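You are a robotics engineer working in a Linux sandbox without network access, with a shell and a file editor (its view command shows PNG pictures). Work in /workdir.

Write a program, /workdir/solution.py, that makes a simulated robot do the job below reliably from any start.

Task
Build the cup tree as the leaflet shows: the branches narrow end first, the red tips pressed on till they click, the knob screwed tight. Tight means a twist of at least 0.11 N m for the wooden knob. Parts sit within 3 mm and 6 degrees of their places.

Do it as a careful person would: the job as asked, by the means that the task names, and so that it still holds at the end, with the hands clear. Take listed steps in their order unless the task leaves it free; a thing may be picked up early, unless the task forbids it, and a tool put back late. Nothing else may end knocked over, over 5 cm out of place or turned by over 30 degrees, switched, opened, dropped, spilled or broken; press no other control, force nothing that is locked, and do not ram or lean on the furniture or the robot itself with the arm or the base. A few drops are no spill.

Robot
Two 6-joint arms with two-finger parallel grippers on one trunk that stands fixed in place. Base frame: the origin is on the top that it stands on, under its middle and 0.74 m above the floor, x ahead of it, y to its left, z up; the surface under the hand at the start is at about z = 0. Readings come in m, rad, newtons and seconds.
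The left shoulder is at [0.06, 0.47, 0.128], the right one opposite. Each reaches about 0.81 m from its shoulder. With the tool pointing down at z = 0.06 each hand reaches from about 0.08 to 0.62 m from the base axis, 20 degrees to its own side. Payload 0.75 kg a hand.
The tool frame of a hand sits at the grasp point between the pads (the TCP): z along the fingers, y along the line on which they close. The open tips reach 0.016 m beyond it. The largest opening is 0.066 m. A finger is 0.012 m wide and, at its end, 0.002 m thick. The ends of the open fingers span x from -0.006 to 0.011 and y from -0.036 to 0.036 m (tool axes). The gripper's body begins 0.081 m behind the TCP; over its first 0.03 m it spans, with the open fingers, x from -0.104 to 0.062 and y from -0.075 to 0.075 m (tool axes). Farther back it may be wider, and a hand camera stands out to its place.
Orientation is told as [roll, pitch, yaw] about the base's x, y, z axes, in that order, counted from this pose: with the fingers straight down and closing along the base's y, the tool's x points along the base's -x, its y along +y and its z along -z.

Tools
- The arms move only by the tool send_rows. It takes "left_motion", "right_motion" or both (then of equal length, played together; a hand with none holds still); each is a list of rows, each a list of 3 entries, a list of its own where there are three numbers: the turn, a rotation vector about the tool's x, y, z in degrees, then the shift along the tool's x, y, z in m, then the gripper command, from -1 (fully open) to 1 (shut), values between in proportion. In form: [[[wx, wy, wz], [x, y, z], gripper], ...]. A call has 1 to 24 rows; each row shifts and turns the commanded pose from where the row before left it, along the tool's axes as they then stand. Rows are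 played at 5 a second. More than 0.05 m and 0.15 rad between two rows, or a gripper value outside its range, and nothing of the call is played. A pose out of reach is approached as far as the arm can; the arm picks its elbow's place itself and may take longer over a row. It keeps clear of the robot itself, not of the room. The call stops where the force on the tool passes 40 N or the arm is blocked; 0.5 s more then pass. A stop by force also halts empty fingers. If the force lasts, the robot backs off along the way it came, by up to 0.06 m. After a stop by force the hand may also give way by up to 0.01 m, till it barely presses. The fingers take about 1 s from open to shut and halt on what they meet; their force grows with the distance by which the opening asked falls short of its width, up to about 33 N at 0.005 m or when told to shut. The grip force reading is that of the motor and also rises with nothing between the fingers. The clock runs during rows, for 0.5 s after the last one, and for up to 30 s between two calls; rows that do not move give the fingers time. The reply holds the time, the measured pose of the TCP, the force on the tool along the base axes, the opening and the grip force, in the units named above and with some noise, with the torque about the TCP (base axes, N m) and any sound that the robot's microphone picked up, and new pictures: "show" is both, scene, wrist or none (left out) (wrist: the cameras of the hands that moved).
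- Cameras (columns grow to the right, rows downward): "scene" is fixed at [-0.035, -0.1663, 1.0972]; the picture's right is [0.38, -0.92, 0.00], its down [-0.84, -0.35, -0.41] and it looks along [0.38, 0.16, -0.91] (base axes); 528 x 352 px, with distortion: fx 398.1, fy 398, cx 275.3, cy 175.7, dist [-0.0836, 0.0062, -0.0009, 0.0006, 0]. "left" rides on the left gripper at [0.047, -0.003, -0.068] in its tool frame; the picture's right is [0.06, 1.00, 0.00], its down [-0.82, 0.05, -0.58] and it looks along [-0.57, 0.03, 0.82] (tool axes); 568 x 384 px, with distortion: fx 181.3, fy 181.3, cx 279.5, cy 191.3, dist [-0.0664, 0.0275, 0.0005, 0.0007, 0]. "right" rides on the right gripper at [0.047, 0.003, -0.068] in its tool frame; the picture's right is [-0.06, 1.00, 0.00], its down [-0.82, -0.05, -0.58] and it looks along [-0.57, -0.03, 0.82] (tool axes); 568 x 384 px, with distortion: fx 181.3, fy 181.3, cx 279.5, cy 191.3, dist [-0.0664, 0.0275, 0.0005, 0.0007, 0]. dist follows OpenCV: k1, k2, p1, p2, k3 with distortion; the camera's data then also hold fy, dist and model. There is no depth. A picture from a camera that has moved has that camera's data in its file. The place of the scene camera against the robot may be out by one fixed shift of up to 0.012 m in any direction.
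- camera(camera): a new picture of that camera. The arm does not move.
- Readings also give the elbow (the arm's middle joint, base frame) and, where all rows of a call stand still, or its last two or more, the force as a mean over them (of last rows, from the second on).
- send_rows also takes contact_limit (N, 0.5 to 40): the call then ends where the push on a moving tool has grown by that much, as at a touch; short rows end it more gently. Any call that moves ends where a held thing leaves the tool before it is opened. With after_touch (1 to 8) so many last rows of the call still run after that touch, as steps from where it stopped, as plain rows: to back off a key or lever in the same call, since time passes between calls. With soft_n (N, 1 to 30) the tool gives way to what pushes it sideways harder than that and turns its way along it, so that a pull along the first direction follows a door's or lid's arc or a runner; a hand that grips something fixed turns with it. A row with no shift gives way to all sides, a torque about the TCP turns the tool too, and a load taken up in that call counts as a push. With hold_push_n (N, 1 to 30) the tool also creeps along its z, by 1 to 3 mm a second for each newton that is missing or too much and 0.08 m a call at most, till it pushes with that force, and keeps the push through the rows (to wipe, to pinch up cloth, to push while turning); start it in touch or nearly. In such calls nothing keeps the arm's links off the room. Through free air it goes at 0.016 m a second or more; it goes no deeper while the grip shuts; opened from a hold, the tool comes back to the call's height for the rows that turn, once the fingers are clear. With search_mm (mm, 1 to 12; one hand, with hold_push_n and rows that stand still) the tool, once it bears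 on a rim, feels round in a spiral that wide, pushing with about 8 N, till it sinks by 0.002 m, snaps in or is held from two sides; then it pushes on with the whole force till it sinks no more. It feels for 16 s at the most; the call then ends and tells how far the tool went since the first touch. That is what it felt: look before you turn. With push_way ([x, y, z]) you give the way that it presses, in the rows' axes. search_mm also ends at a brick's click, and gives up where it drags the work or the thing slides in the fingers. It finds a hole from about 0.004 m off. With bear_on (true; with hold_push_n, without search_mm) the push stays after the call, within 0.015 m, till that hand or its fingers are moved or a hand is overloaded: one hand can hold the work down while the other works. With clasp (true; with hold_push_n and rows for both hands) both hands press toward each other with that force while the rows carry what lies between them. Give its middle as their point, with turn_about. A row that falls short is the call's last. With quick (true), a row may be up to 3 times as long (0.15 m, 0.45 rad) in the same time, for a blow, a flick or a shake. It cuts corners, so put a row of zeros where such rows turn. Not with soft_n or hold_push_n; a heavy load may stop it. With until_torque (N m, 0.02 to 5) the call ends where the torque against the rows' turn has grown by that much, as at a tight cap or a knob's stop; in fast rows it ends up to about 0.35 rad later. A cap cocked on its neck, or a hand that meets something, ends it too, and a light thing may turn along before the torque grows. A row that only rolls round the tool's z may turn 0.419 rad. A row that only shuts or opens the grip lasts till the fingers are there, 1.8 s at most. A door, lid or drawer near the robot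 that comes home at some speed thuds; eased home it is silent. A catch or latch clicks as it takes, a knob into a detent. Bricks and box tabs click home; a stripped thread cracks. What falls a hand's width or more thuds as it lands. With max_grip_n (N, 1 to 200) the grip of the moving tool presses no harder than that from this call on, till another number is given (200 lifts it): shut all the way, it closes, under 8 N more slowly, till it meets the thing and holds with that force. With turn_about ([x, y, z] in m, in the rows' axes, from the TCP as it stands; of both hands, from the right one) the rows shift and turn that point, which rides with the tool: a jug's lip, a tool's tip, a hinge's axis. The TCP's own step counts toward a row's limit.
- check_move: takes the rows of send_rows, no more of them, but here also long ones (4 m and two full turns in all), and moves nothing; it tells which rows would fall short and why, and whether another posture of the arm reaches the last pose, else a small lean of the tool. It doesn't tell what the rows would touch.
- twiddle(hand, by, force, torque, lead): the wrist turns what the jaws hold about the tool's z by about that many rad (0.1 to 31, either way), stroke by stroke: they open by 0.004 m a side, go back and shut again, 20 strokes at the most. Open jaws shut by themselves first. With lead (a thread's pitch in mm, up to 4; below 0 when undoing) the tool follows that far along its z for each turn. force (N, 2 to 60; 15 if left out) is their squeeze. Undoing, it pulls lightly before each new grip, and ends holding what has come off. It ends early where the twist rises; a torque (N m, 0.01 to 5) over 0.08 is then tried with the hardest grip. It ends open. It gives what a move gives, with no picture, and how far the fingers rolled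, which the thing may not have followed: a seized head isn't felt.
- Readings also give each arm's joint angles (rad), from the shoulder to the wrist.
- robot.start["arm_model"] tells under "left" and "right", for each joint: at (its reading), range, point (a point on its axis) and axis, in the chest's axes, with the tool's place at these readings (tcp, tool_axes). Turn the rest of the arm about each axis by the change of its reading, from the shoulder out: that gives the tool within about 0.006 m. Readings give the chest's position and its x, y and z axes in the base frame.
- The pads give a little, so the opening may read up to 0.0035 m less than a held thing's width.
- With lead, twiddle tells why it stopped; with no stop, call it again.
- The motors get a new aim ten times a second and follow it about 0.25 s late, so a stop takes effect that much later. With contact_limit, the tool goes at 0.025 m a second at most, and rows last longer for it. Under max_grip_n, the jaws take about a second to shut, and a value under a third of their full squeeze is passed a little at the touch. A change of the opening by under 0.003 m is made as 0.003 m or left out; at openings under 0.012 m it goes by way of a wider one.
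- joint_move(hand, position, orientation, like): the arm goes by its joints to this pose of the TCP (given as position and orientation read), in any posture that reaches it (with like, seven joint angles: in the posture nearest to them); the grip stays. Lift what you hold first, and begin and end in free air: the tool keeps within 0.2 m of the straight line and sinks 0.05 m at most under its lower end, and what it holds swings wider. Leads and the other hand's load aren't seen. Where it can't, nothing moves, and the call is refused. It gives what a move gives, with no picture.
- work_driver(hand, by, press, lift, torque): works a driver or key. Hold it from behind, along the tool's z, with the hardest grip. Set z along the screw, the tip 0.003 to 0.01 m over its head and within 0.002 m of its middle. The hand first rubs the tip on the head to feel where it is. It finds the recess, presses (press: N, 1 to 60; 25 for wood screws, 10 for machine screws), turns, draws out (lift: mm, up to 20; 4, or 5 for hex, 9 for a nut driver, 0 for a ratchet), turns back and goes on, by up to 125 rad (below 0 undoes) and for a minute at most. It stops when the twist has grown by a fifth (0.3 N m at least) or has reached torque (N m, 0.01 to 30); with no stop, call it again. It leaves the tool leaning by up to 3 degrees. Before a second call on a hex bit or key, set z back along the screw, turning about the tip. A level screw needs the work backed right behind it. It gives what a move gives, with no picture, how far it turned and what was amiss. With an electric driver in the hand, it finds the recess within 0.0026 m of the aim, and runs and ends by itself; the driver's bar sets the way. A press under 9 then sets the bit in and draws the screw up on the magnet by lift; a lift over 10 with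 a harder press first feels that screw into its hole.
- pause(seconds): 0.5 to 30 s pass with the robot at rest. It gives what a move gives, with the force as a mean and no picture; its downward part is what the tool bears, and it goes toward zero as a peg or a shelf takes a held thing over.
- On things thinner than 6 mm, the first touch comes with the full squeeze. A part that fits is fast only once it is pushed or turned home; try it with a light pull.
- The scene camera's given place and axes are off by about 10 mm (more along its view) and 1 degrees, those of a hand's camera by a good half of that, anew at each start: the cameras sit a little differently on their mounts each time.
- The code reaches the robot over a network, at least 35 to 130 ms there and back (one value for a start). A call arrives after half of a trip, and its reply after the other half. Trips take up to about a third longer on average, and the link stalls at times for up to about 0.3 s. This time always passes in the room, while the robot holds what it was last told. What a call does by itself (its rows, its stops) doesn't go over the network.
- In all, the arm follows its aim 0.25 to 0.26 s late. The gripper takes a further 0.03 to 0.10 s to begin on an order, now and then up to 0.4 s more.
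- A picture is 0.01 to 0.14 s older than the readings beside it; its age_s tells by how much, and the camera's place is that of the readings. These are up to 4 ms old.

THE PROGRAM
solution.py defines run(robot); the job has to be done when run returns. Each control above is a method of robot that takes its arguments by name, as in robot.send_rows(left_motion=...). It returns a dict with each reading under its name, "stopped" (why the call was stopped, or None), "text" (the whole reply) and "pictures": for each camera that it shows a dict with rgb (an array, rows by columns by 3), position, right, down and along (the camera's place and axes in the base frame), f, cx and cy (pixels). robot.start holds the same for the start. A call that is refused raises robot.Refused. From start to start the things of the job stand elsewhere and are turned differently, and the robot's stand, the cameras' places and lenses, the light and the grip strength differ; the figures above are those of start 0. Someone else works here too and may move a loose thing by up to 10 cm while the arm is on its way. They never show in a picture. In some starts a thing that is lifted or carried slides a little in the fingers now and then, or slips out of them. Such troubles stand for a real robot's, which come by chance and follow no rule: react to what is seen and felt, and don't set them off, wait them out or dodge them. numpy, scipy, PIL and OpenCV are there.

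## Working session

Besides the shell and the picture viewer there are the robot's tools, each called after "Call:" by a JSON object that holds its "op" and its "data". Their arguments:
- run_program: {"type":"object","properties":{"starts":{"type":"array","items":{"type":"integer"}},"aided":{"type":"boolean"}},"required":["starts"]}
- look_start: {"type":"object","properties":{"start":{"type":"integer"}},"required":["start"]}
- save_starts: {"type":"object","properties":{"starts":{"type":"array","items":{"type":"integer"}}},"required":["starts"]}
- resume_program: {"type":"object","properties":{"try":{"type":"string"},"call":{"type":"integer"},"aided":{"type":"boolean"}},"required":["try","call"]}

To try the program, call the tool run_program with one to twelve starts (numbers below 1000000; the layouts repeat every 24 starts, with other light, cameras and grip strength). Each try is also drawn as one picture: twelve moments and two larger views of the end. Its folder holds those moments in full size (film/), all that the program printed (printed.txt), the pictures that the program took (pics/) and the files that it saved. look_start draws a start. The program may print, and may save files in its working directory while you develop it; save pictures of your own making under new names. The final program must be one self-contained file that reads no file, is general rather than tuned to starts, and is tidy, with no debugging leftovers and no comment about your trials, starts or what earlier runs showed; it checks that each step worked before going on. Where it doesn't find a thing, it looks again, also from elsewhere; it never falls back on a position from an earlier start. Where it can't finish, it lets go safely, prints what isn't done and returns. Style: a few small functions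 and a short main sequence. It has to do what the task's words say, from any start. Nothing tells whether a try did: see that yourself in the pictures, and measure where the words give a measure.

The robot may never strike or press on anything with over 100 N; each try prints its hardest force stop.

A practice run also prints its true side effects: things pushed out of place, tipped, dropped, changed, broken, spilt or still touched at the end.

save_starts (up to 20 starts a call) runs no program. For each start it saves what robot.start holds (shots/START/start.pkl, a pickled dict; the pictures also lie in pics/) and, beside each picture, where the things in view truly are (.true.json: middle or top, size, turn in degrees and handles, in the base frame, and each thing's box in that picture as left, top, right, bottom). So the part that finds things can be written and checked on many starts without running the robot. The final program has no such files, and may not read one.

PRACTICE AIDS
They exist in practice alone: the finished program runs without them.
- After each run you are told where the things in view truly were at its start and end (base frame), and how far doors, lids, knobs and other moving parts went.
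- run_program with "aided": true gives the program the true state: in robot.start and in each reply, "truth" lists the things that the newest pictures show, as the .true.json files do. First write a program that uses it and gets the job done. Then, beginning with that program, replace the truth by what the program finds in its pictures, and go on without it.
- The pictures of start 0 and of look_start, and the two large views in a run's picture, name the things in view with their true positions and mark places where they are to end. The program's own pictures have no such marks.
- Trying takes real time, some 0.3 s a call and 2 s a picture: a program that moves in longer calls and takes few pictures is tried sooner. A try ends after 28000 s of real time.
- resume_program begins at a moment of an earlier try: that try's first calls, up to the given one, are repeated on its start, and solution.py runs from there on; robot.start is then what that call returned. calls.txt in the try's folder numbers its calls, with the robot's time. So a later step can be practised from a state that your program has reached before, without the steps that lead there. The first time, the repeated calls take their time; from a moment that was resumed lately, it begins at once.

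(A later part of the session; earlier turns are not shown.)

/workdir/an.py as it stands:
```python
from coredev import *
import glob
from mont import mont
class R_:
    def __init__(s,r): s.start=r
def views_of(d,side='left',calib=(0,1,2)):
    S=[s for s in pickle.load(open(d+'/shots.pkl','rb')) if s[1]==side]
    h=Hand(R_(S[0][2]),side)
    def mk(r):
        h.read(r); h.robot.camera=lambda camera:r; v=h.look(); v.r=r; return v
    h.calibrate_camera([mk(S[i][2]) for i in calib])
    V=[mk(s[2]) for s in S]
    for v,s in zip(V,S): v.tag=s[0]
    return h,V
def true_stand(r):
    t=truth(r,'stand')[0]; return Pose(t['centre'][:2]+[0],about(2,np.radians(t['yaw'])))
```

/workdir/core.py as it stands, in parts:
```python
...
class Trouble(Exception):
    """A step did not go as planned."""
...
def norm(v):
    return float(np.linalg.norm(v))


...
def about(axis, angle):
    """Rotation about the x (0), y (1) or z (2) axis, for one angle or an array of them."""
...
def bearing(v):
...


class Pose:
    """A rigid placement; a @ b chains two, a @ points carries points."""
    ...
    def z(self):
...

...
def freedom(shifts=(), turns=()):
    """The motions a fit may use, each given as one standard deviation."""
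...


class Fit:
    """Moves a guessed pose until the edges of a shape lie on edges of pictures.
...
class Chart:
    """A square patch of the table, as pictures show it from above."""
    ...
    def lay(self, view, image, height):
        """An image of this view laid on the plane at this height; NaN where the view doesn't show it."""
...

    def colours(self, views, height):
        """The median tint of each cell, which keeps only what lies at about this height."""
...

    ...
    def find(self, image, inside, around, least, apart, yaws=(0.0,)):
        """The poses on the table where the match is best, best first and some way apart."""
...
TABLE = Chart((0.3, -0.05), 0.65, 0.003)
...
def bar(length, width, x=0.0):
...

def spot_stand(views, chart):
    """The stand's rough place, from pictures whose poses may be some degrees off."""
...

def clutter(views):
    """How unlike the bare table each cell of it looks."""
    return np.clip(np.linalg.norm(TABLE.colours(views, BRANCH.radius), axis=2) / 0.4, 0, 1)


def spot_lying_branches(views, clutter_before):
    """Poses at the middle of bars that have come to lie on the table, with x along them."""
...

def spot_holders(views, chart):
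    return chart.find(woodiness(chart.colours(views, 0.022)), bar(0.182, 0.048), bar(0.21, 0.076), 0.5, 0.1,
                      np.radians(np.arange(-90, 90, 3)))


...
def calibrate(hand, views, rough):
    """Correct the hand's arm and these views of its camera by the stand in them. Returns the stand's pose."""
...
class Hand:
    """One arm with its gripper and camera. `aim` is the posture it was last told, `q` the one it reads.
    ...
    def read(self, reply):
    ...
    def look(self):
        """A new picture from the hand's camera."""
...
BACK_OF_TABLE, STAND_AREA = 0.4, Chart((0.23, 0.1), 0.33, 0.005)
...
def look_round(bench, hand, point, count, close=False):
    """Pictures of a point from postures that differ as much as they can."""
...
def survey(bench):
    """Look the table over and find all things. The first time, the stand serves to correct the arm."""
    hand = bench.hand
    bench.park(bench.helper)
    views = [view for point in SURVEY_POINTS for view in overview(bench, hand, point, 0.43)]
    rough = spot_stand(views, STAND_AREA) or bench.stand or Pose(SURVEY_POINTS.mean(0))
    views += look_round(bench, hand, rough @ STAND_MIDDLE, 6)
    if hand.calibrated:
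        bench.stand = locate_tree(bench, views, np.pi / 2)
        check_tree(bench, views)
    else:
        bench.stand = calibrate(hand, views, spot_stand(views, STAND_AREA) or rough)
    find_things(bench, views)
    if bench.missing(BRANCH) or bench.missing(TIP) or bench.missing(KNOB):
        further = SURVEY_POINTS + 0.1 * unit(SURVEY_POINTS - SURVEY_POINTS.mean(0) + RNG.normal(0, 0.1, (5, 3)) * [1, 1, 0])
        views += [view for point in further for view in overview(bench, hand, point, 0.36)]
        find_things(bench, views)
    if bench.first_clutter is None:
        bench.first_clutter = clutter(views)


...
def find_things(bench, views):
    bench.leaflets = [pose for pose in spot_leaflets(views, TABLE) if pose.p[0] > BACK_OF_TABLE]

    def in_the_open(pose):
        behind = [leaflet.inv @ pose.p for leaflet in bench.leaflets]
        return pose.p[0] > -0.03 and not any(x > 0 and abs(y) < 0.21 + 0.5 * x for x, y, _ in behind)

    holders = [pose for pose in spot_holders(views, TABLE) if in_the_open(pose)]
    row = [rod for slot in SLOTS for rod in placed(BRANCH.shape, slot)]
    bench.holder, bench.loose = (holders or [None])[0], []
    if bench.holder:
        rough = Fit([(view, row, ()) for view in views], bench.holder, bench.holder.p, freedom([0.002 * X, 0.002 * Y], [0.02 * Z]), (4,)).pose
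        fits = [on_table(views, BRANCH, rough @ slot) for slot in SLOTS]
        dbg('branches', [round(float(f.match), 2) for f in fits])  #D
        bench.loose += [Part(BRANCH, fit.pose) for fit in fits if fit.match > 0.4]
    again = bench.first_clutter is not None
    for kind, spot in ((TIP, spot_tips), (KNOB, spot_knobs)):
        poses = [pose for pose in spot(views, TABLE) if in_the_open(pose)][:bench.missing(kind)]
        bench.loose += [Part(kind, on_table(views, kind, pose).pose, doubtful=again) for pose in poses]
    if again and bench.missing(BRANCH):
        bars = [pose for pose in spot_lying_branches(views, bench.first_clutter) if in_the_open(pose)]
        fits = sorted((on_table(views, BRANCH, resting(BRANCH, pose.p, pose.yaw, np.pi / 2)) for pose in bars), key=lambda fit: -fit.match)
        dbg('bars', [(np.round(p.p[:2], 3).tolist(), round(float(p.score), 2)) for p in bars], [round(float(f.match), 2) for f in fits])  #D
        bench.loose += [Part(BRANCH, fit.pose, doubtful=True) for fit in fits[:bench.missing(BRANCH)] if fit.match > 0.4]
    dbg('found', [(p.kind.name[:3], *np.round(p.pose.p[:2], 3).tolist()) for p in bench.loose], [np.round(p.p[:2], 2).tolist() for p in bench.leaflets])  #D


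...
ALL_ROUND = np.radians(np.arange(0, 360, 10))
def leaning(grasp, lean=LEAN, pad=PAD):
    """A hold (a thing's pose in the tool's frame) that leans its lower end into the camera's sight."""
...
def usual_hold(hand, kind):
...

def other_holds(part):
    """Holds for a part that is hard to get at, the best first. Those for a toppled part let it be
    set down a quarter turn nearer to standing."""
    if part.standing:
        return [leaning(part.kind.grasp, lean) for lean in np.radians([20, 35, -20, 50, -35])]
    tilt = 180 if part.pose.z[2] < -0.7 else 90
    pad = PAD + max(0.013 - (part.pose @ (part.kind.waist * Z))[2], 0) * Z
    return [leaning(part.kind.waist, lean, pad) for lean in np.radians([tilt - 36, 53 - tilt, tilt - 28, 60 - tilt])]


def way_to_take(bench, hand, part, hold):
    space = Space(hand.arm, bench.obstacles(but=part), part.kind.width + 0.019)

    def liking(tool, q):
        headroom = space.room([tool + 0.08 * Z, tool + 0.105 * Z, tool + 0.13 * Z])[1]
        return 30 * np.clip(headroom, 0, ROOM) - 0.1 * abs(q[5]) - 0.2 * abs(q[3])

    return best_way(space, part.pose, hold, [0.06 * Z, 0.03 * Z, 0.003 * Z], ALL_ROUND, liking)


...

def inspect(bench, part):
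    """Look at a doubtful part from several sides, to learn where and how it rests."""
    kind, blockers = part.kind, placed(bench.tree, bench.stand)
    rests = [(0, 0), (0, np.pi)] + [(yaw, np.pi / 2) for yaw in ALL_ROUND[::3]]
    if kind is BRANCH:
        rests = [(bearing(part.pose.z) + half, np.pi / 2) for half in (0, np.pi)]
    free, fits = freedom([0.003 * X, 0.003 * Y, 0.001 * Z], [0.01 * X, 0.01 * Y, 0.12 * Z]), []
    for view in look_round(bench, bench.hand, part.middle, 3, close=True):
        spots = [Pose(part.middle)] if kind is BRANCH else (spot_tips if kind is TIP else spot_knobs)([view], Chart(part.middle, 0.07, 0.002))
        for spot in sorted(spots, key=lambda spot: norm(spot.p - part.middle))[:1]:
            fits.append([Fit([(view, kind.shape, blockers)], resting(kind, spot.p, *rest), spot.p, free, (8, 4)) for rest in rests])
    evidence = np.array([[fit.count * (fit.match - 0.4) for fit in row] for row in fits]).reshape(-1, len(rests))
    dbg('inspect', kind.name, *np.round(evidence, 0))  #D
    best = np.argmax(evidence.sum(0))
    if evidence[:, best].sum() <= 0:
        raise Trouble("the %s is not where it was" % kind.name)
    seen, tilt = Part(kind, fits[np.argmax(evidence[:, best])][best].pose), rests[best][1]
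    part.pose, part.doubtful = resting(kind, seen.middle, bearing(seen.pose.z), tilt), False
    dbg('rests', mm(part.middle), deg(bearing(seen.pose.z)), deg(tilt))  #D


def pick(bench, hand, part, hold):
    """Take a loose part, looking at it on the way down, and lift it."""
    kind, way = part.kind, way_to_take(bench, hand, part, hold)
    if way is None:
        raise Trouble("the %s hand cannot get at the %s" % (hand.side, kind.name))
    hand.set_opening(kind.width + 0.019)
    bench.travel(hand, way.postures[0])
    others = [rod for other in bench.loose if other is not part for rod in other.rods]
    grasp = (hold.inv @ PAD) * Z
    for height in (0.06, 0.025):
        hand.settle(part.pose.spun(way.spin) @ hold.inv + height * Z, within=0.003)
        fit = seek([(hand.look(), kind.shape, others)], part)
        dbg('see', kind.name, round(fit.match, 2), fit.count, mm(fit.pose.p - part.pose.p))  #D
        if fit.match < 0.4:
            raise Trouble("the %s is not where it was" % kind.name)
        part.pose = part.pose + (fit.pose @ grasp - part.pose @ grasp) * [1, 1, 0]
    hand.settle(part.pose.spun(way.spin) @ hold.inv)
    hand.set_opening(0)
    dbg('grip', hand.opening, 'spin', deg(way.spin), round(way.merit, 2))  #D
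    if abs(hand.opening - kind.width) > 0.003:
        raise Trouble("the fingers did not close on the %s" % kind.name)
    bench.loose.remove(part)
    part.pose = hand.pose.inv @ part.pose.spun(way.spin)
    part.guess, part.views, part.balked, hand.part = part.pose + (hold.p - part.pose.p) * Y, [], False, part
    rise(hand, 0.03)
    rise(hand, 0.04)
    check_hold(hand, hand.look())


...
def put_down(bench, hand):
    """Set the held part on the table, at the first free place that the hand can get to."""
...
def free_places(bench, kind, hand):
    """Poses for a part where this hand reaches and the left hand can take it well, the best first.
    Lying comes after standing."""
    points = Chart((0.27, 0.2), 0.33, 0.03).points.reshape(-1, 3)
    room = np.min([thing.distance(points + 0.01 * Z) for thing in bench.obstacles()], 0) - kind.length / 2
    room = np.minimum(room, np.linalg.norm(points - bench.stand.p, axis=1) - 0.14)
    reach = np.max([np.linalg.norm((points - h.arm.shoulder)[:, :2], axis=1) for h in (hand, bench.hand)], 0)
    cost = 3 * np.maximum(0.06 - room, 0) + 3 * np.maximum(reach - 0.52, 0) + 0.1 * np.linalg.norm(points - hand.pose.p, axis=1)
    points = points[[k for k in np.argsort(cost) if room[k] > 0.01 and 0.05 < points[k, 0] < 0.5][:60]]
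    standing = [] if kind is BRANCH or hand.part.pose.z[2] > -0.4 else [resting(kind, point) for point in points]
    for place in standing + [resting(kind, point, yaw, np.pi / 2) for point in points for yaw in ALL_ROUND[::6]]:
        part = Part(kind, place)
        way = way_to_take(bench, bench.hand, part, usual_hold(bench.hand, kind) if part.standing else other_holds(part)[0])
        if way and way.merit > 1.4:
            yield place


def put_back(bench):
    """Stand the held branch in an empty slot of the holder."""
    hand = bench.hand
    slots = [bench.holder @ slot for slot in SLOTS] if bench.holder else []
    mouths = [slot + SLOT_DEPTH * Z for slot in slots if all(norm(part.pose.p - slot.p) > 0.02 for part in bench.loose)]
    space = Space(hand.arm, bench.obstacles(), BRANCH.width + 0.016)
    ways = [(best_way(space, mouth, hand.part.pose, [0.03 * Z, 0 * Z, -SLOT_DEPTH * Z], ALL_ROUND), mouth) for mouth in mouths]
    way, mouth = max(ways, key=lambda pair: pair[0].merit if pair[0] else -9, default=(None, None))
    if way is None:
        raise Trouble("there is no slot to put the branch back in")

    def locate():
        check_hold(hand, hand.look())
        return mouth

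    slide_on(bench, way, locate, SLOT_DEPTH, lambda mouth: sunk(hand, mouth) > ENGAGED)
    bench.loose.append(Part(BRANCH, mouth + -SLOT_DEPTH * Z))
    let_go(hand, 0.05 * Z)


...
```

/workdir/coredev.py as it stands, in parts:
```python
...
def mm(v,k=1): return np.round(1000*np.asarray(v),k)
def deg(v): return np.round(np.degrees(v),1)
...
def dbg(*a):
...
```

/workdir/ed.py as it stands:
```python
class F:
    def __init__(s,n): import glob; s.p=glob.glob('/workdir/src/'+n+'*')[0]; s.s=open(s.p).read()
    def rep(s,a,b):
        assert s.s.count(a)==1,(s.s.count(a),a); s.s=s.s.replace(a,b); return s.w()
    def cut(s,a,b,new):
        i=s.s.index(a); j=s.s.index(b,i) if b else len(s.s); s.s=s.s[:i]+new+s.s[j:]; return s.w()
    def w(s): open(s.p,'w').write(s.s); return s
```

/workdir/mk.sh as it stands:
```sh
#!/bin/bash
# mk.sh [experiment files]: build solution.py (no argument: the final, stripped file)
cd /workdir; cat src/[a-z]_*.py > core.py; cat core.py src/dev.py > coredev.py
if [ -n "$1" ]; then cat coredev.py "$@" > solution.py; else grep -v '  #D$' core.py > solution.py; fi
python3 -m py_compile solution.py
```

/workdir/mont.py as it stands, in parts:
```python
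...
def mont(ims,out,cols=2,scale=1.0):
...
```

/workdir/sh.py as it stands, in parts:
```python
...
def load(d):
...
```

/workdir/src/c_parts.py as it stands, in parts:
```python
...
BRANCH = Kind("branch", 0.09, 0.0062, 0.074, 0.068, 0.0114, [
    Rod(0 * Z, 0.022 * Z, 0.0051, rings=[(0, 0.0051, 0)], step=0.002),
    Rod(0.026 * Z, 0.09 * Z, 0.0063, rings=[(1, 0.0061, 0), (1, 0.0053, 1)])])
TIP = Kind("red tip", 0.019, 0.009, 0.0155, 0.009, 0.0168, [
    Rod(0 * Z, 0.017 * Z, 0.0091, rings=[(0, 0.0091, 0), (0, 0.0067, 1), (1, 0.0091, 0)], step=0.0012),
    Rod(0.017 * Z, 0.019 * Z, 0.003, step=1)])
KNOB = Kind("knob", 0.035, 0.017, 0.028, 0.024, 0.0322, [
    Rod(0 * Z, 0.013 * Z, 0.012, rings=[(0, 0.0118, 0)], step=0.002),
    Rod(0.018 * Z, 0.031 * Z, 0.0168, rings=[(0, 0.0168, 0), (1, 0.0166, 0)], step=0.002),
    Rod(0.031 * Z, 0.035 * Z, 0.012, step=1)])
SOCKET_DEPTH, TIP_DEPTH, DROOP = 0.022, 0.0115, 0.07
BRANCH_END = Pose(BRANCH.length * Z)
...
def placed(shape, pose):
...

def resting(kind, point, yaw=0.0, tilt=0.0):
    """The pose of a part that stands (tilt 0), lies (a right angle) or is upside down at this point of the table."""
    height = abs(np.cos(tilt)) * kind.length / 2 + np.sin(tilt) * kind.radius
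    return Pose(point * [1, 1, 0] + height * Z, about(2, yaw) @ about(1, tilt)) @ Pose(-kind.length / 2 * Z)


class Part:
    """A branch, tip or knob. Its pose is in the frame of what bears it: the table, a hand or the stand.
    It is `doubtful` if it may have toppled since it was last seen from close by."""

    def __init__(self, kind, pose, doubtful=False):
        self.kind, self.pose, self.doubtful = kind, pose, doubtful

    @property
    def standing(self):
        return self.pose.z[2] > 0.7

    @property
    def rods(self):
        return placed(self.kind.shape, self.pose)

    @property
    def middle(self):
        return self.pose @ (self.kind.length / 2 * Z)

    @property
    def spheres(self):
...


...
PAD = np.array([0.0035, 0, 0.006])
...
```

```bash
cd /workdir && grep -v -e '  feed' -e '\] colour' -e '\] tree' -e '\] locate' runs/042*/dbg.txt | cut -c1-260
```

```text
[22] calibrated 10 [ -0.   2.  -8. -35.  18.  15.] [226.9 174.1   0. ] 105.1
[22] branches [0.64, 0.59, 0.57, 0.61]
[22] found [('bra', 0.272, 0.356), ('bra', 0.317, 0.369), ('bra', 0.362, 0.381), ('bra', 0.406, 0.393), ('red', 0.057, 0.196), ('red', 0.049, 0.131), ('red', 0.371, 0.093), ('red', 0.312, 0.033), ('kno', 0.387, 0.266)] [[0.49, 0.26], [0.5, -0.5]]
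[26] see red tip 0.82 66 [ 0.3 -0.4 -0.9]
[28] see red tip 0.82 66 [ 0.2 -0.  -1.2]
[31] grip 0.0168 spin 310.0 2.54
[34] hold 0.77 0.8 0.79 1 [ 8.3  0.4 21.1] [-0.3  0.1  0.6] 19.9
[36] DROPPED red tip
[59] branches [0.6, 0.63, 0.66, 0.61]
[59] found [('bra', 0.272, 0.356), ('bra', 0.317, 0.368), ('bra', 0.362, 0.38), ('bra', 0.406, 0.393), ('red', 0.15, 0.059), ('red', 0.057, 0.196), ('red', 0.05, 0.131), ('red', 0.312, 0.033), ('kno', 0.387, 0.266)] [[0.49, 0.26], [0.5, -0.51]]
[67] inspect red tip [ 7.  4. 23. 23. 25. 26. 26.  5. 26. 25.  3. 25. 22. 22.] [ 7.  5.  8.  6.  6. 27. 13.  2.  5.  9.  6. 20. 11.  6.] [15. 14.  8.  9.  4. 27. 14. 11. 14.  9.  3. 22. 15.  7.]
[67] rests [148.1  64.1   9. ] 93.8 90.0
[67] TRUE [('red tip', [0.147, 0.06, 0.009], 90, -176.0)]
[67] Trouble: neither hand can get at the red tip
[92] branches [0.64, 0.63, 0.62, 0.63]
[92] found [('bra', 0.273, 0.356), ('bra', 0.317, 0.368), ('bra', 0.362, 0.381), ('bra', 0.407, 0.393), ('red', 0.15, 0.059), ('red', 0.057, 0.196), ('red', 0.312, 0.033), ('red', 0.049, 0.131), ('kno', 0.387, 0.266)] [[0.49, 0.26], [0.5, -0.5]]
[100] inspect red tip [ 6.  3. 23. 24. 26. 28. 27.  4. 25. 24.  2. 25. 13. 22.] [14. 14. 13.  8. 10. 25. 15. 15. 12. 12.  9. 19. 14. 14.] [21. 19. 14. -7. -1. 26. 14.  3. 20. -5.  0. 22. 22.  4.]
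[100] rests [150.   61.6   9. ] 95.2 90.0
[100] TRUE [('red tip', [0.147, 0.06, 0.009], 90, -176.0)]
[100] Trouble: neither hand can get at the red tip
[124] branches [0.65, 0.64, 0.62, 0.61]
[124] found [('bra', 0.273, 0.357), ('bra', 0.317, 0.368), ('bra', 0.362, 0.381), ('bra', 0.407, 0.393), ('red', 0.057, 0.196), ('red', 0.049, 0.132), ('red', 0.15, 0.06), ('red', 0.312, 0.033), ('kno', 0.387, 0.266)] [[0.49, 0.26], [0.5, -0.5]]
[130] inspect red tip [11. 10. 11.  4.  7. 27. 26.  8. 19.  5.  8. 27. 26.  2.] [-1.  3.  4.  1. 30. 30. 30.  0.  5. -3. 15. 28. 28. -5.] [12. 12. 11.  3.  4. 28. 16. 10. 12.  4.  6. 21. 20.  7.]
[130] rests [151.6  58.8   9. ] 94.1 90.0
[130] TRUE [('red tip', [0.147, 0.06, 0.009], 90, -176.0)]
[130] Trouble: neither hand can get at the red tip
[154] branches [0.63, 0.6, 0.62, 0.6]
[154] found [('bra', 0.273, 0.356), ('bra', 0.317, 0.368), ('bra', 0.362, 0.381), ('bra', 0.406, 0.392), ('red', 0.057, 0.197), ('red', 0.15, 0.059), ('red', 0.049, 0.132), ('red', 0.312, 0.033), ('kno', 0.387, 0.266)] [[0.49, 0.26], [0.5, -0.5]]
[161] inspect red tip [20. 14. 25. 22. 18. 20. 19. 19. 20. 20. 13. 21. 18. 26.] [  8.   0.  -0.  -2.  30.  29.  29.  -3.   1.  -1.   5.  25.  25. -10.] [16. 18. 14. 13.  8. 28. 29. 14. 19. 18.  5. 23. 23.  9.]
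[161] rests [151.6  58.4   9. ] 93.6 90.0
[161] TRUE [('red tip', [0.147, 0.06, 0.009], 90, -176.0)]
[161] Trouble: neither hand can get at the red tip
[166] see branch 0.66 102 [ 3.2 -0.8 -1.7]
[168] see branch 0.64 104 [-0.3 -0.7 -1.2]
[171] grip 0.0112 spin 330.0 3.05
[174] hold 0.68 0.75 0.76 1 [27.8 -0.6 74.6] [ 0.  -0.  -0.2] 19.7
[176] DROPPED branch
[198] branches [0.59, 0.63, 0.37, 0.56]
[198] bars [([0.421, 0.098], 0.44)] [0.51]
[198] found [('bra', 0.27, 0.356), ('bra', 0.315, 0.368), ('bra', 0.403, 0.393), ('red', 0.057, 0.196), ('red', 0.05, 0.131), ('red', 0.151, 0.059), ('red', 0.312, 0.033), ('kno', 0.387, 0.267), ('bra', 0.453, 0.081)] [[0.49, 0.26], [0.5, -0.5]]
[205] inspect branch [-2.  0.] [2. 3.] [11. 22.]
[205] rests [403.9  90.7   6.2] -23.8 90.0
[205] TRUE [('steel b', [0.401, 0.086, 0.006], 90, 67.0)]
[205] Trouble: neither hand can get at the branch
[229] branches [0.64, 0.61, 0.32, 0.62]
[229] bars [([0.421, 0.098], 0.44)] [0.52]
[229] found [('bra', 0.27, 0.356), ('bra', 0.316, 0.369), ('bra', 0.404, 0.394), ('red', 0.057, 0.196), ('red', 0.149, 0.059), ('red', 0.049, 0.132), ('red', 0.312, 0.033), ('kno', 0.387, 0.267), ('bra', 0.454, 0.08)] [[0.49, 0.26], [0.5, -0.5]]
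[236] inspect branch [2. 6.] [-2. -5.] [-4. -6.]
[236] Trouble: the branch is not where it was
[261] branches [0.61, 0.65, 0.34, 0.57]
[261] bars [([0.421, 0.098], 0.46)] [0.5]
[261] found [('bra', 0.27, 0.357), ('bra', 0.315, 0.369), ('bra', 0.405, 0.394), ('red', 0.15, 0.059), ('red', 0.057, 0.196), ('red', 0.05, 0.132), ('red', 0.312, 0.033), ('kno', 0.387, 0.266), ('bra', 0.454, 0.08)] [[0.49, 0.26], [0.5, -0.51]]
[268] inspect branch [-2.  3.] [3. 3.] [-6. -9.]
[268] Trouble: the branch is not where it was
[293] branches [0.64, 0.65, 0.38, 0.65]
[293] bars [([0.421, 0.098], 0.46)] [0.47]
[293] found [('bra', 0.27, 0.357), ('bra', 0.315, 0.369), ('bra', 0.404, 0.393), ('red', 0.15, 0.059), ('red', 0.057, 0.196), ('red', 0.049, 0.132), ('red', 0.312, 0.033), ('kno', 0.387, 0.266), ('bra', 0.454, 0.08)] [[0.49, 0.26], [0.5, -0.5]]
[300] inspect branch [-6.  5.] [ 2. -5.] [10.  9.]
[300] rests [407.   98.2   6.2] -28.6 90.0
[300] TRUE [('steel b', [0.401, 0.086, 0.006], 90, 67.0)]
[300] Trouble: neither hand can get at the branch
[311] inspect knob [ 31. -12.   1.  -5. -10.  -5.  -5.   9.  -6.  -9.  -8. -12.  -4.  -6.] [ 28.  -2.  -9.   0. -13.  -4. -12.  -7. -18. -10.  -8.  -9.  -9.  -4.] [32. -1.  2. -2.  5.  3.  6.  5.  6. -0. -5.  2. 16. 14.]
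[311] rests [388.9 264.1  17.5] 115.4 0.0
[314] see knob 0.77 79 [-1.9  2.   0.4]
[316] see knob 0.72 86 [0.7 0.2 0.8]
[319] grip 0.0322 spin 210.0 3.05
[322] hold 0.56 0.58 0.58 1 [ 0.5  0.  35.2] [-0.1  0.   0.2] -0.1
[324] DROPPED knob
[347] branches [0.63, 0.62, 0.35, 0.61]
[347] bars [([0.424, 0.095], 0.45)] [0.49]
[347] found [('bra', 0.27, 0.356), ('bra', 0.314, 0.368), ('bra', 0.403, 0.393), ('red', 0.057, 0.196), ('red', 0.15, 0.059), ('red', 0.049, 0.132), ('red', 0.312, 0.033), ('kno', 0.119, 0.184), ('bra', 0.454, 0.08)] [[0.49, 0.26], [0.5, -0.5]]
[353] inspect knob [ 9.  9. -0.  1.  0. 11. 11. 10.  6. -3.  1. 11. 20.  1.] [ 6.  4. -4. -4.  2.  6.  2.  1. -2.  4. -2. 21. 21.  1.] [ -1.  -7.  -3.  -8.  -2.  11.   3.  -3. -11.  -8. -10.   5.  -8.  -5.]
[353] rests [118.2 180.8  17. ] -82.2 90.0
[353] TRUE [('wooden ', [0.117, 0.18, 0.016], 75, -83.0)]
[353] bring left 54.0
[358] see knob 0.43 93 [-3.4  0.1  0.3]
[360] see knob 0.41 93 [-2.5  0.1 -0.5]
[367] grip 0.0322 spin 10.0 2.25
[370] hold 0.16 0.33 0.33 1 [10.6  8.2 26.7] [ 0.3  0.  -0.5] 53.9
[370] put [ 60. 290.   0.] [0. 0. 1.] [ 0.8  -0.14 -0.59]
[372] hold 0.35 0.5 0.52 1 [ 3.5  7.2 35.3] [ 0.3  0.2 -0.6] 53.9
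[393] inspect knob [ 20.  -1.  -3.  -5.   0.  -5.  -8. -17. -14. -10.   2.  -1. -10. -11.] [ 17.  -0.  -3.  -1.  -2.  -7. -11. -14. -13.  -7.   5.  -8. -15.  -9.] [40. 11.  8.  7. -1.  3. -0. -2. 19. 19.  5.  1.  2.  3.]
[393] rests [ 39.9 284.9  17.5] -158.3 0.0
[393] TRUE [('wooden ', [0.04, 0.284, 0.018], 0, -1.0)]
```

```bash
cd /workdir && cat > e1.py <<'E'
from an import *
from sh import load
def views_cal(run,lo,hi):
    """views with calibration redone from the first survey"""
    S=load(run); h=Hand(R_(S[0][2]),'left')
    def mk(r):
        h.read(r); h.robot.camera=lambda camera:r; v=h.look(); v.r=r; return v
    L=[s for s in S if s[1]=='left']
    V0=[mk(s[2]) for s in L[:11]]; st=calibrate(h,V0,spot_stand(V0,STAND_AREA))
    return h,st,V0,[(int(s[0].split('#')[1]),mk(s[2])) for s in L]
if __name__=='__main__':
    h,st,V0,V=views_cal('042',0,0)
    pickle.dump((V0,V,st),open('v/042.pkl','wb'))
    W=[v for n,v in V if 177<n<=198]; C=Chart((.4,.09),.1,.001)
    ims=[]
    for v in W[:8]+[v for n,v in V if 198<n<=205 or 229<n<=236]:
        m=np.nan_to_num(C.lay(v,v.rgb,.006))[...,::-1].astype(np.uint8); ims.append(np.ascontiguousarray(m))
    ims.append(np.clip(128+200*np.nan_to_num(C.colours(W,.006)),0,255).astype(np.uint8)[...,::-1].copy())
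    mont(ims,'v/a.png',5)
E
python3 e1.py
```

```text
calibrated 10 [ -0.   2.  -8. -35.  18.  14.] [226.9 174.1   0. ] 105.1
```

View /workdir/v/a.png

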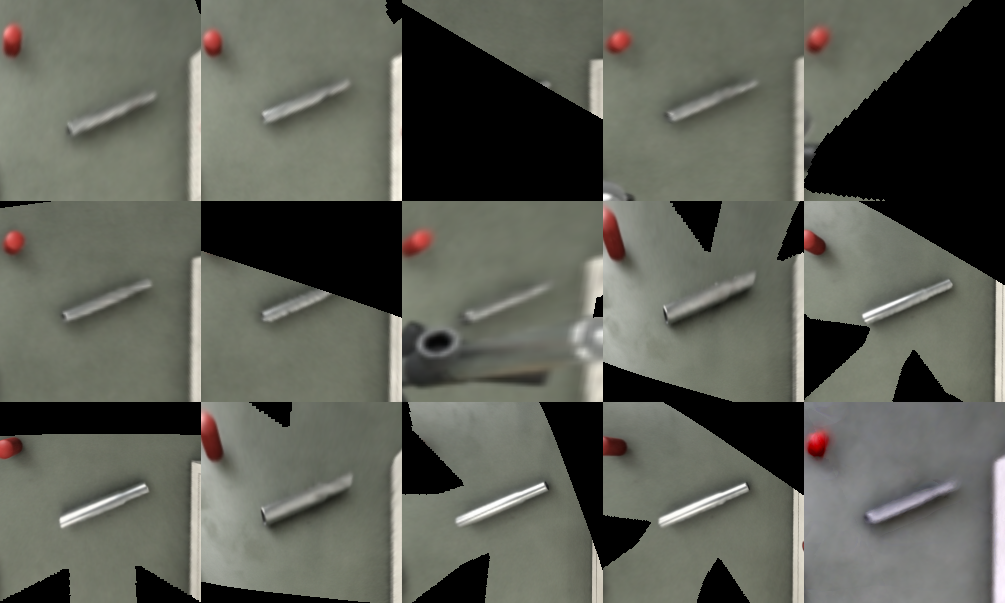

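```bash
cd /workdir && python3 - <<'E'
from ed import F
c=F('c_')
c.cut('def resting(','class Part:','''def resting(kind, point, yaw=0.0, tilt=0.0):
    """The pose of a part that rests at this point of the table, tilted like this from standing."""
    pose = Pose(point * [1, 1, 0], about(2, yaw) @ about(1, tilt)) @ Pose(-kind.length / 2 * Z)
    return pose + max(rod.radius * np.sin(tilt) - min(rod.start[2], rod.end[2]) for rod in placed(kind.shape, pose)) * Z


''')
c.rep("SOCKET_DEPTH, TIP_DEPTH, DROOP","LYING, ON_RIMS, UPSIDE_DOWN = np.radians([90, 75, 180])\nSOCKET_DEPTH, TIP_DEPTH, DROOP")
d=F('d_')
d.cut('def clutter(','def spot_holders(','''def clutter(views, chart):
    """How unlike the bare table each cell looks."""
    return np.clip(np.linalg.norm(chart.colours(views, BRANCH.radius), axis=2) / 0.4, 0, 1)


def spot_bars(views, chart, old_clutter=0):
    """Poses at the middle of what may be lying branches, with x along them."""
    new = np.maximum(clutter(views, chart) - old_clutter, 0)
    return chart.find(new, bar(0.09, 0.012), bar(0.12, 0.042), 0.2, 0.05, np.radians(np.arange(0, 180, 5)))


SPOTTERS = {BRANCH.name: spot_bars, TIP.name: spot_tips, KNOB.name: spot_knobs}


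''')
d.rep("\n\nSPOTTERS = {BRANCH.name: spot_bars, TIP.name: spot_tips, KNOB.name: spot_knobs}\n\n","\n")
g=F('g_')
g.rep("bench.first_clutter = clutter(views)","bench.first_clutter = cv2.dilate(np.nan_to_num(clutter(views, TABLE)), np.ones((3, 3)))")
g.rep("spot_lying_branches(views, bench.first_clutter)","spot_bars(views, TABLE, bench.first_clutter)")
g.rep("pose.yaw, np.pi / 2))","pose.yaw, LYING))")
h=F('h_')
h.cut('def other_holds','def way_to_take','''def other_holds(part):
    """Holds for a part that is hard to get at, the best first. With all but the last, a toppled part
    can be set down a quarter turn nearer to standing."""
    if part.standing:
        return [leaning(part.kind.grasp, lean) for lean in np.radians([20, 35, -20, 50, -35])]
    tilt = np.degrees(np.arccos(np.clip(part.pose.z[2], -1, 1)))
    pad = PAD + max(0.013 - (part.pose @ (part.kind.waist * Z))[2], 0) * Z
    return [leaning(part.kind.waist, lean, pad) for lean in np.radians([tilt - 36, 53 - tilt, tilt - 29, 60 - tilt, tilt])]


''')
h.cut('def inspect','def pick(','''def inspect(bench, part):
    """Look at a doubtful part from several sides, to learn where and how it rests."""
    kind, blockers = part.kind, placed(bench.tree, bench.stand)
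    rests = [(0, 0), (0, UPSIDE_DOWN)] + [(yaw, LYING) for yaw in ALL_ROUND[::3]]
    spot, rests = {BRANCH.name: (spot_bars, [(bearing(way * part.pose.z), LYING) for way in (1, -1)]),
                   TIP.name: (spot_tips, rests),
                   KNOB.name: (spot_knobs, rests + [(yaw, ON_RIMS) for yaw in ALL_ROUND[::3]])}[kind.name]
    free, fits = freedom([0.003 * X, 0.003 * Y, 0.001 * Z], [0.01 * X, 0.01 * Y, 0.12 * Z]), []
    for view in look_round(bench, bench.hand, part.middle, 4, close=True):
        places = [pose.p for pose in spot([view], Chart(part.middle, 0.1, 0.002)) if norm(pose.p - part.middle) < 0.045]
        for place in sorted(places, key=lambda place: norm(place - part.middle))[:1]:
            fits.append([Fit([(view, kind.shape, blockers)], resting(kind, place, *rest), place, free, (8, 4)) for rest in rests])
    evidence = np.array([[fit.count * (fit.match - 0.4) for fit in row] for row in fits]).reshape(-1, len(rests))
    dbg('inspect', kind.name, len(fits), np.round(evidence.sum(0), 0))  #D
    best = np.argmax(evidence.sum(0))
    if evidence[:, best].sum() <= 0:
        raise Trouble("the %s is not where it was" % kind.name)
    seen = Part(kind, fits[np.argmax(evidence[:, best])][best].pose)
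    part.pose, part.doubtful = resting(kind, seen.middle, bearing(seen.pose.z), rests[best][1]), False
    dbg('rests', mm(part.middle), deg(bearing(seen.pose.z)), deg(rests[best][1]))  #D


''')
h.rep('''    """Poses for a part where this hand reaches and the left hand can take it well, the best first.
    Lying comes after standing."""''','''    """Poses for the part in this hand, where it reaches and the left hand can take the part well.
    The best come first, and those nearest to standing."""''')
h.cut("    standing = [] if kind","def put_back",'''    lean = np.arccos(np.clip(-hand.part.pose.z[2], -1, 1))
    rests = [[(0, 0)], [(yaw, LYING) for yaw in ALL_ROUND[::6]], [(0, UPSIDE_DOWN)]][kind is BRANCH:]
    for place in (resting(kind, point, yaw, tilt) for alike in rests for point in points for yaw, tilt in alike if abs(tilt - lean) < 1.15):
        part = Part(kind, place)
        way = way_to_take(bench, bench.hand, part, usual_hold(bench.hand, kind) if part.standing else other_holds(part)[0])
        if way and way.merit > 1.4:
            yield place


''')
h.rep('''    """Stand the held branch in an empty slot of the holder."""''','''    """Stand the held branch in an empty slot of the holder, or else lay it on the table."""''')
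h.rep('''        raise Trouble("there is no slot to put the branch back in")
''','''        return put_down(bench, hand)
''')
E
./mk.sh ex/drop.py; python3 - <<'E'
import sys; sys.path.insert(0,'/workdir')
from e1 import *
V0,V,st=pickle.load(open('v/042.pkl','rb'))
for n,v in V:
    if 198<n<=205 or 229<n<=236 or 261<n<=268: print(n,[(mm(p.p[:2],0),deg(p.yaw),round(p.score,2)) for p in spot_bars([v],Chart((.41,.095),.1,.002))])
E
```

```text
200 [(array([406.,  99.]), np.float64(155.0), np.float32(0.34)), (array([474.,  27.]), np.float64(110.0), np.float32(0.33)), (array([318., 121.]), np.float64(120.0), np.float32(0.32)), (array([310.,   5.]), np.float64(90.0), np.float32(0.32)), (array([420.,  25.]), np.float64(95.0), np.float32(0.28)), (array([510.,  83.]), np.float64(90.0), np.float32(0.28)), (array([314.,  55.]), np.float64(85.0), np.float32(0.27))]
203 [(array([410., 101.]), np.float64(155.0), np.float32(0.38)), (array([466.,  61.]), np.float64(30.0), np.float32(0.3)), (array([510.,  87.]), np.float64(30.0), np.float32(0.3)), (array([314.,  17.]), np.float64(120.0), np.float32(0.28)), (array([418.,  33.]), np.float64(30.0), np.float32(0.27))]
205 [(array([398.,  87.]), np.float64(145.0), np.float32(0.42)), (array([510., 169.]), np.float64(0.0), np.float32(0.37)), (array([328.,  45.]), np.float64(20.0), np.float32(0.32)), (array([492.,  63.]), np.float64(110.0), np.float32(0.31))]
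231 [(array([406., 101.]), np.float64(155.0), np.float32(0.34)), (array([310.,   5.]), np.float64(90.0), np.float32(0.32)), (array([510., 181.]), np.float64(0.0), np.float32(0.31)), (array([314.,  79.]), np.float64(55.0), np.float32(0.3)), (array([316., 131.]), np.float64(115.0), np.float32(0.3)), (array([460., 181.]), np.float64(0.0), np.float32(0.21))]
233 [(array([488., 145.]), np.float64(75.0), np.float32(0.45)), (array([492., 195.]), np.float64(90.0), np.float32(0.45)), (array([414.,  99.]), np.float64(155.0), np.float32(0.4)), (array([316.,  -5.]), np.float64(0.0), np.float32(0.35)), (array([366.,  -5.]), np.float64(0.0), np.float32(0.29)), (array([472.,  97.]), np.float64(70.0), np.float32(0.28)), (array([444.,  55.]), np.float64(100.0), np.float32(0.25)), (array([364., 107.]), np.float64(0.0), np.float32(0.22))]
236 [(array([394.,  87.]), np.float64(150.0), np.float32(0.38)), (array([314.,  43.]), np.float64(20.0), np.float32(0.34)), (array([506.,  95.]), np.float64(35.0), np.float32(0.33)), (array([450.,  75.]), np.float64(5.0), np.float32(0.27)), (array([328.,  -5.]), np.float64(0.0), np.float32(0.25)), (array([510., 177.]), np.float64(0.0), np.float32(0.2))]
263 [(array([510., 177.]), np.float64(0.0), np.float32(0.46)), (array([318., 147.]), np.float64(10.0), np.float32(0.39)), (array([408., 101.]), np.float64(155.0), np.float32(0.35)), (array([460., 173.]), np.float64(10.0), np.float32(0.28)), (array([312.,  17.]), np.float64(115.0), np.float32(0.26)), (array([310.,  83.]), np.float64(0.0), np.float32(0.26))]
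265 [(array([494., 193.]), np.float64(90.0), np.float32(0.52)), (array([488., 135.]), np.float64(80.0), np.float32(0.5)), (array([414.,  99.]), np.float64(155.0), np.float32(0.39)), (array([476.,  85.]), np.float64(75.0), np.float32(0.35)), (array([310.,  -5.]), np.float64(35.0), np.float32(0.27)), (array([360.,  -3.]), np.float64(165.0), np.float32(0.25))]
268 [(array([396.,  87.]), np.float64(150.0), np.float32(0.38)), (array([502.,  79.]), np.float64(30.0), np.float32(0.35)), (array([318.,  43.]), np.float64(25.0), np.float32(0.34)), (array([510., 177.]), np.float64(0.0), np.float32(0.34)), (array([452.,  71.]), np.float64(0.0), np.float32(0.26))]
```

```bash
cd /workdir && python3 - <<'E'
import cv2,glob,numpy as np
from mont import mont
ims=[cv2.resize(cv2.imread(f'shots/{s}/pics/000_left.png'),None,fx=.35,fy=.35) for s in range(24)]
mont(ims,'v/a.png',6)
E
```

```text
(no output)
```

View /workdir/v/a.png

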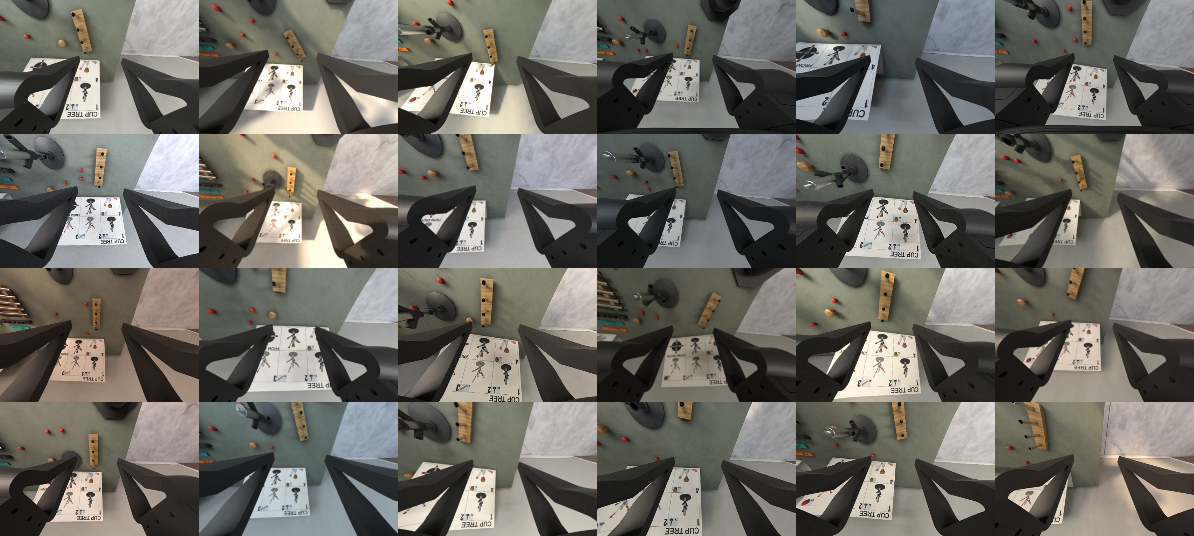

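```bash
cd /workdir && cat > e2.py <<'E'
from e1 import *
V0,V,st=pickle.load(open('v/042.pkl','rb'))
def steel(c):
    r,g,b=np.moveaxis(c,-1,0); return np.clip((b-g-.03)/.12,0,1)
C=Chart((.41,.095),.1,.002); ims=[]
for n,v in V:
    if 198<n<=205 or 229<n<=236 or 261<n<=268:
        m=steel(C.colours([v],.008)); ims.append(cv2.resize(cv2.cvtColor((255*np.nan_to_num(m)).astype(np.uint8),8),None,fx=2,fy=2))
        print(n,[(mm(p.p[:2],0).tolist(),int(deg(p.yaw)),round(float(p.score),2)) for p in C.find(m,bar(.09,.012),bar(.12,.042),.2,.05,np.radians(np.arange(0,180,5)))][:3])
W=[v for n,v in V if 177<n<=198]; m=steel(TABLE.colours(W,.008)); m0=cv2.dilate(np.nan_to_num(steel(TABLE.colours(V0,.008))),np.ones((3,3)))
for im in (m,np.maximum(m-m0,0)):
    print([(mm(p.p[:2],0).tolist(),int(deg(p.yaw)),round(float(p.score),2)) for p in TABLE.find(im,bar(.09,.012),bar(.12,.042),.2,.05,np.radians(np.arange(0,180,5)))])
mont(ims,'v/b.png',5)
a=cv2.imread('v/b.png'); b=cv2.cvtColor((255*np.nan_to_num(np.hstack([m,np.maximum(m-m0,0)]))).astype(np.uint8),8)
cv2.imwrite('v/a.png',np.vstack([a,cv2.resize(b,(a.shape[1],a.shape[1]//2))]))
E
python3 e2.py
```

```text
200 []
203 [([402.0, 89.0], 160, 0.58), ([356.0, 109.0], 155, 0.26), ([448.0, 69.0], 155, 0.21)]
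205 [([402.0, 91.0], 160, 0.6), ([356.0, 111.0], 155, 0.24), ([448.0, 71.0], 155, 0.21)]
231 []
233 [([398.0, 91.0], 155, 0.45), ([444.0, 71.0], 155, 0.21)]
236 [([400.0, 91.0], 155, 0.45)]
263 []
265 [([402.0, 89.0], 155, 0.39)]
268 [([400.0, 91.0], 155, 0.46)]
[([340.0, -205.0], 90, 0.49), ([-80.0, -544.0], 70, 0.45), ([355.0, 599.0], 0, 0.41), ([340.0, -256.0], 90, 0.41), ([178.0, -229.0], 95, 0.4), ([295.0, 599.0], 0, 0.4), ([-269.0, 455.0], 155, 0.4), ([-176.0, 413.0], 155, 0.39)]
[([-350.0, 287.0], 0, 0.49), ([-350.0, 107.0], 0, 0.46), ([-263.0, 383.0], 150, 0.41), ([-215.0, 359.0], 155, 0.4), ([-329.0, -250.0], 125, 0.35), ([142.0, -256.0], 95, 0.33), ([-308.0, 407.0], 155, 0.31), ([400.0, 92.0], 160, 0.3)]
```

View /workdir/v/a.png

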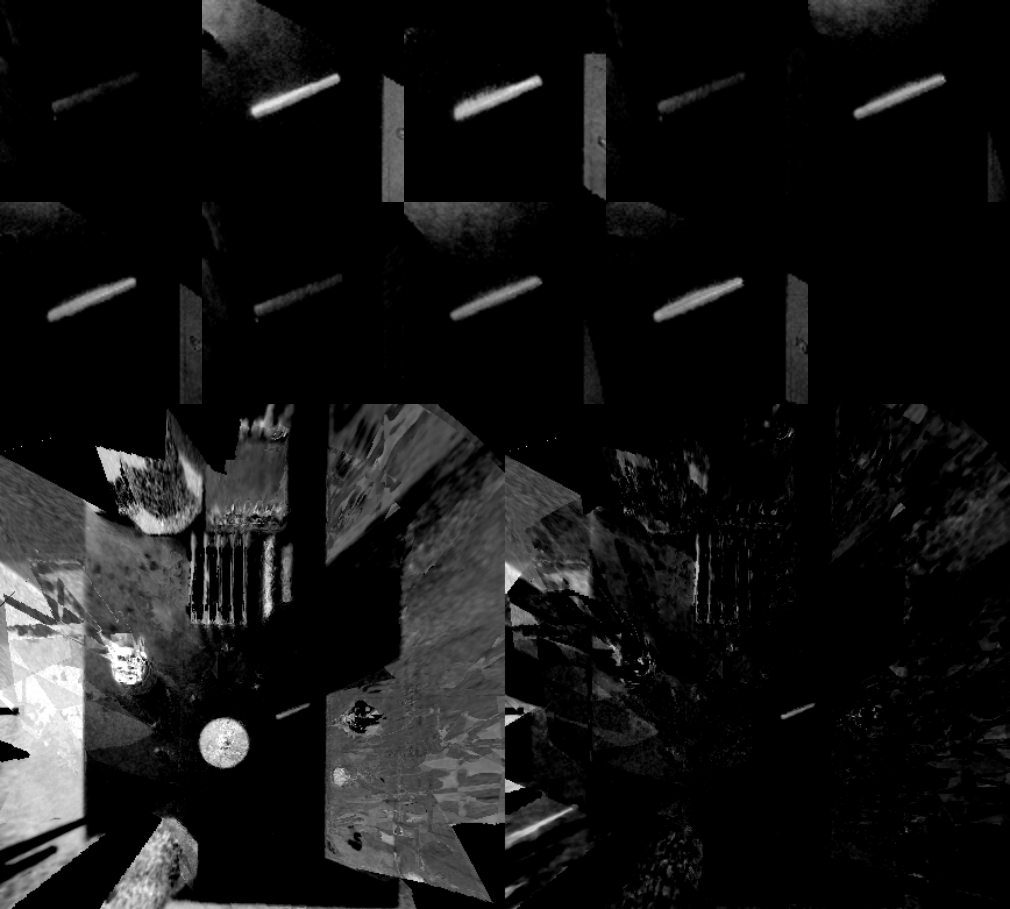

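```bash
cd /workdir && python3 - <<'E'
from ed import F
d=F('d_')
d.cut('def clutter(','def spot_holders(','''def spot_bars(views, chart, steel_before=0):
    """Poses at the middle of what may be lying branches, with x along them."""
    new = np.maximum(steeliness(chart.colours(views, 0.008)) - steel_before, 0)
    return chart.find(new, bar(0.09, 0.012), bar(0.12, 0.042), 0.15, 0.06, np.radians(np.arange(0, 180, 5)))


''')
d.rep('''def darkness(''','''def steeliness(colours):
    return np.clip((colours[..., 2] - colours[..., 1]) / 0.13, 0, 1)


def darkness(''')
g=F('g_')
g.s=g.s.replace('first_clutter','first_steel'); g.w()
g.rep("cv2.dilate(np.nan_to_num(clutter(views, TABLE)), np.ones((3, 3)))","cv2.dilate(np.nan_to_num(steeliness(FALL_AREA.colours(views, 0.008))), np.ones((7, 7)))")
g.rep("spot_bars(views, TABLE, bench.first_steel)","spot_bars(views, FALL_AREA, bench.first_steel)")
g.rep("BACK_OF_TABLE, STAND_AREA = 0.4, Chart((0.23, 0.1), 0.33, 0.005)\n","BACK_OF_TABLE = 0.4\nSTAND_AREA, FALL_AREA = Chart((0.23, 0.1), 0.33, 0.005), Chart((0.3, 0.15), 0.4, 0.003)\n")
E
sed -n '/^def spot_tips/,/^def spot_leaflets/p' src/d_find.py; ./mk.sh ex/drop.py
```

```text
def spot_tips(views, chart):
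    return chart.find(redness(chart.colours(views, 0.012)), disc(0.009), disc(0.022), 0.45, 0.016)


def spot_knobs(views, chart):
    return chart.find(woodiness(chart.colours(views, 0.024)), disc(0.016), disc(0.034), 0.53, 0.04)


def spot_bars(views, chart, steel_before=0):
    """Poses at the middle of what may be lying branches, with x along them."""
    new = np.maximum(steeliness(chart.colours(views, 0.008)) - steel_before, 0)
    return chart.find(new, bar(0.09, 0.012), bar(0.12, 0.042), 0.15, 0.06, np.radians(np.arange(0, 180, 5)))


def spot_holders(views, chart):
    return chart.find(woodiness(chart.colours(views, 0.022)), bar(0.182, 0.048), bar(0.21, 0.076), 0.5, 0.1,
                      np.radians(np.arange(-90, 90, 3)))


def spot_leaflets(views, chart):
```

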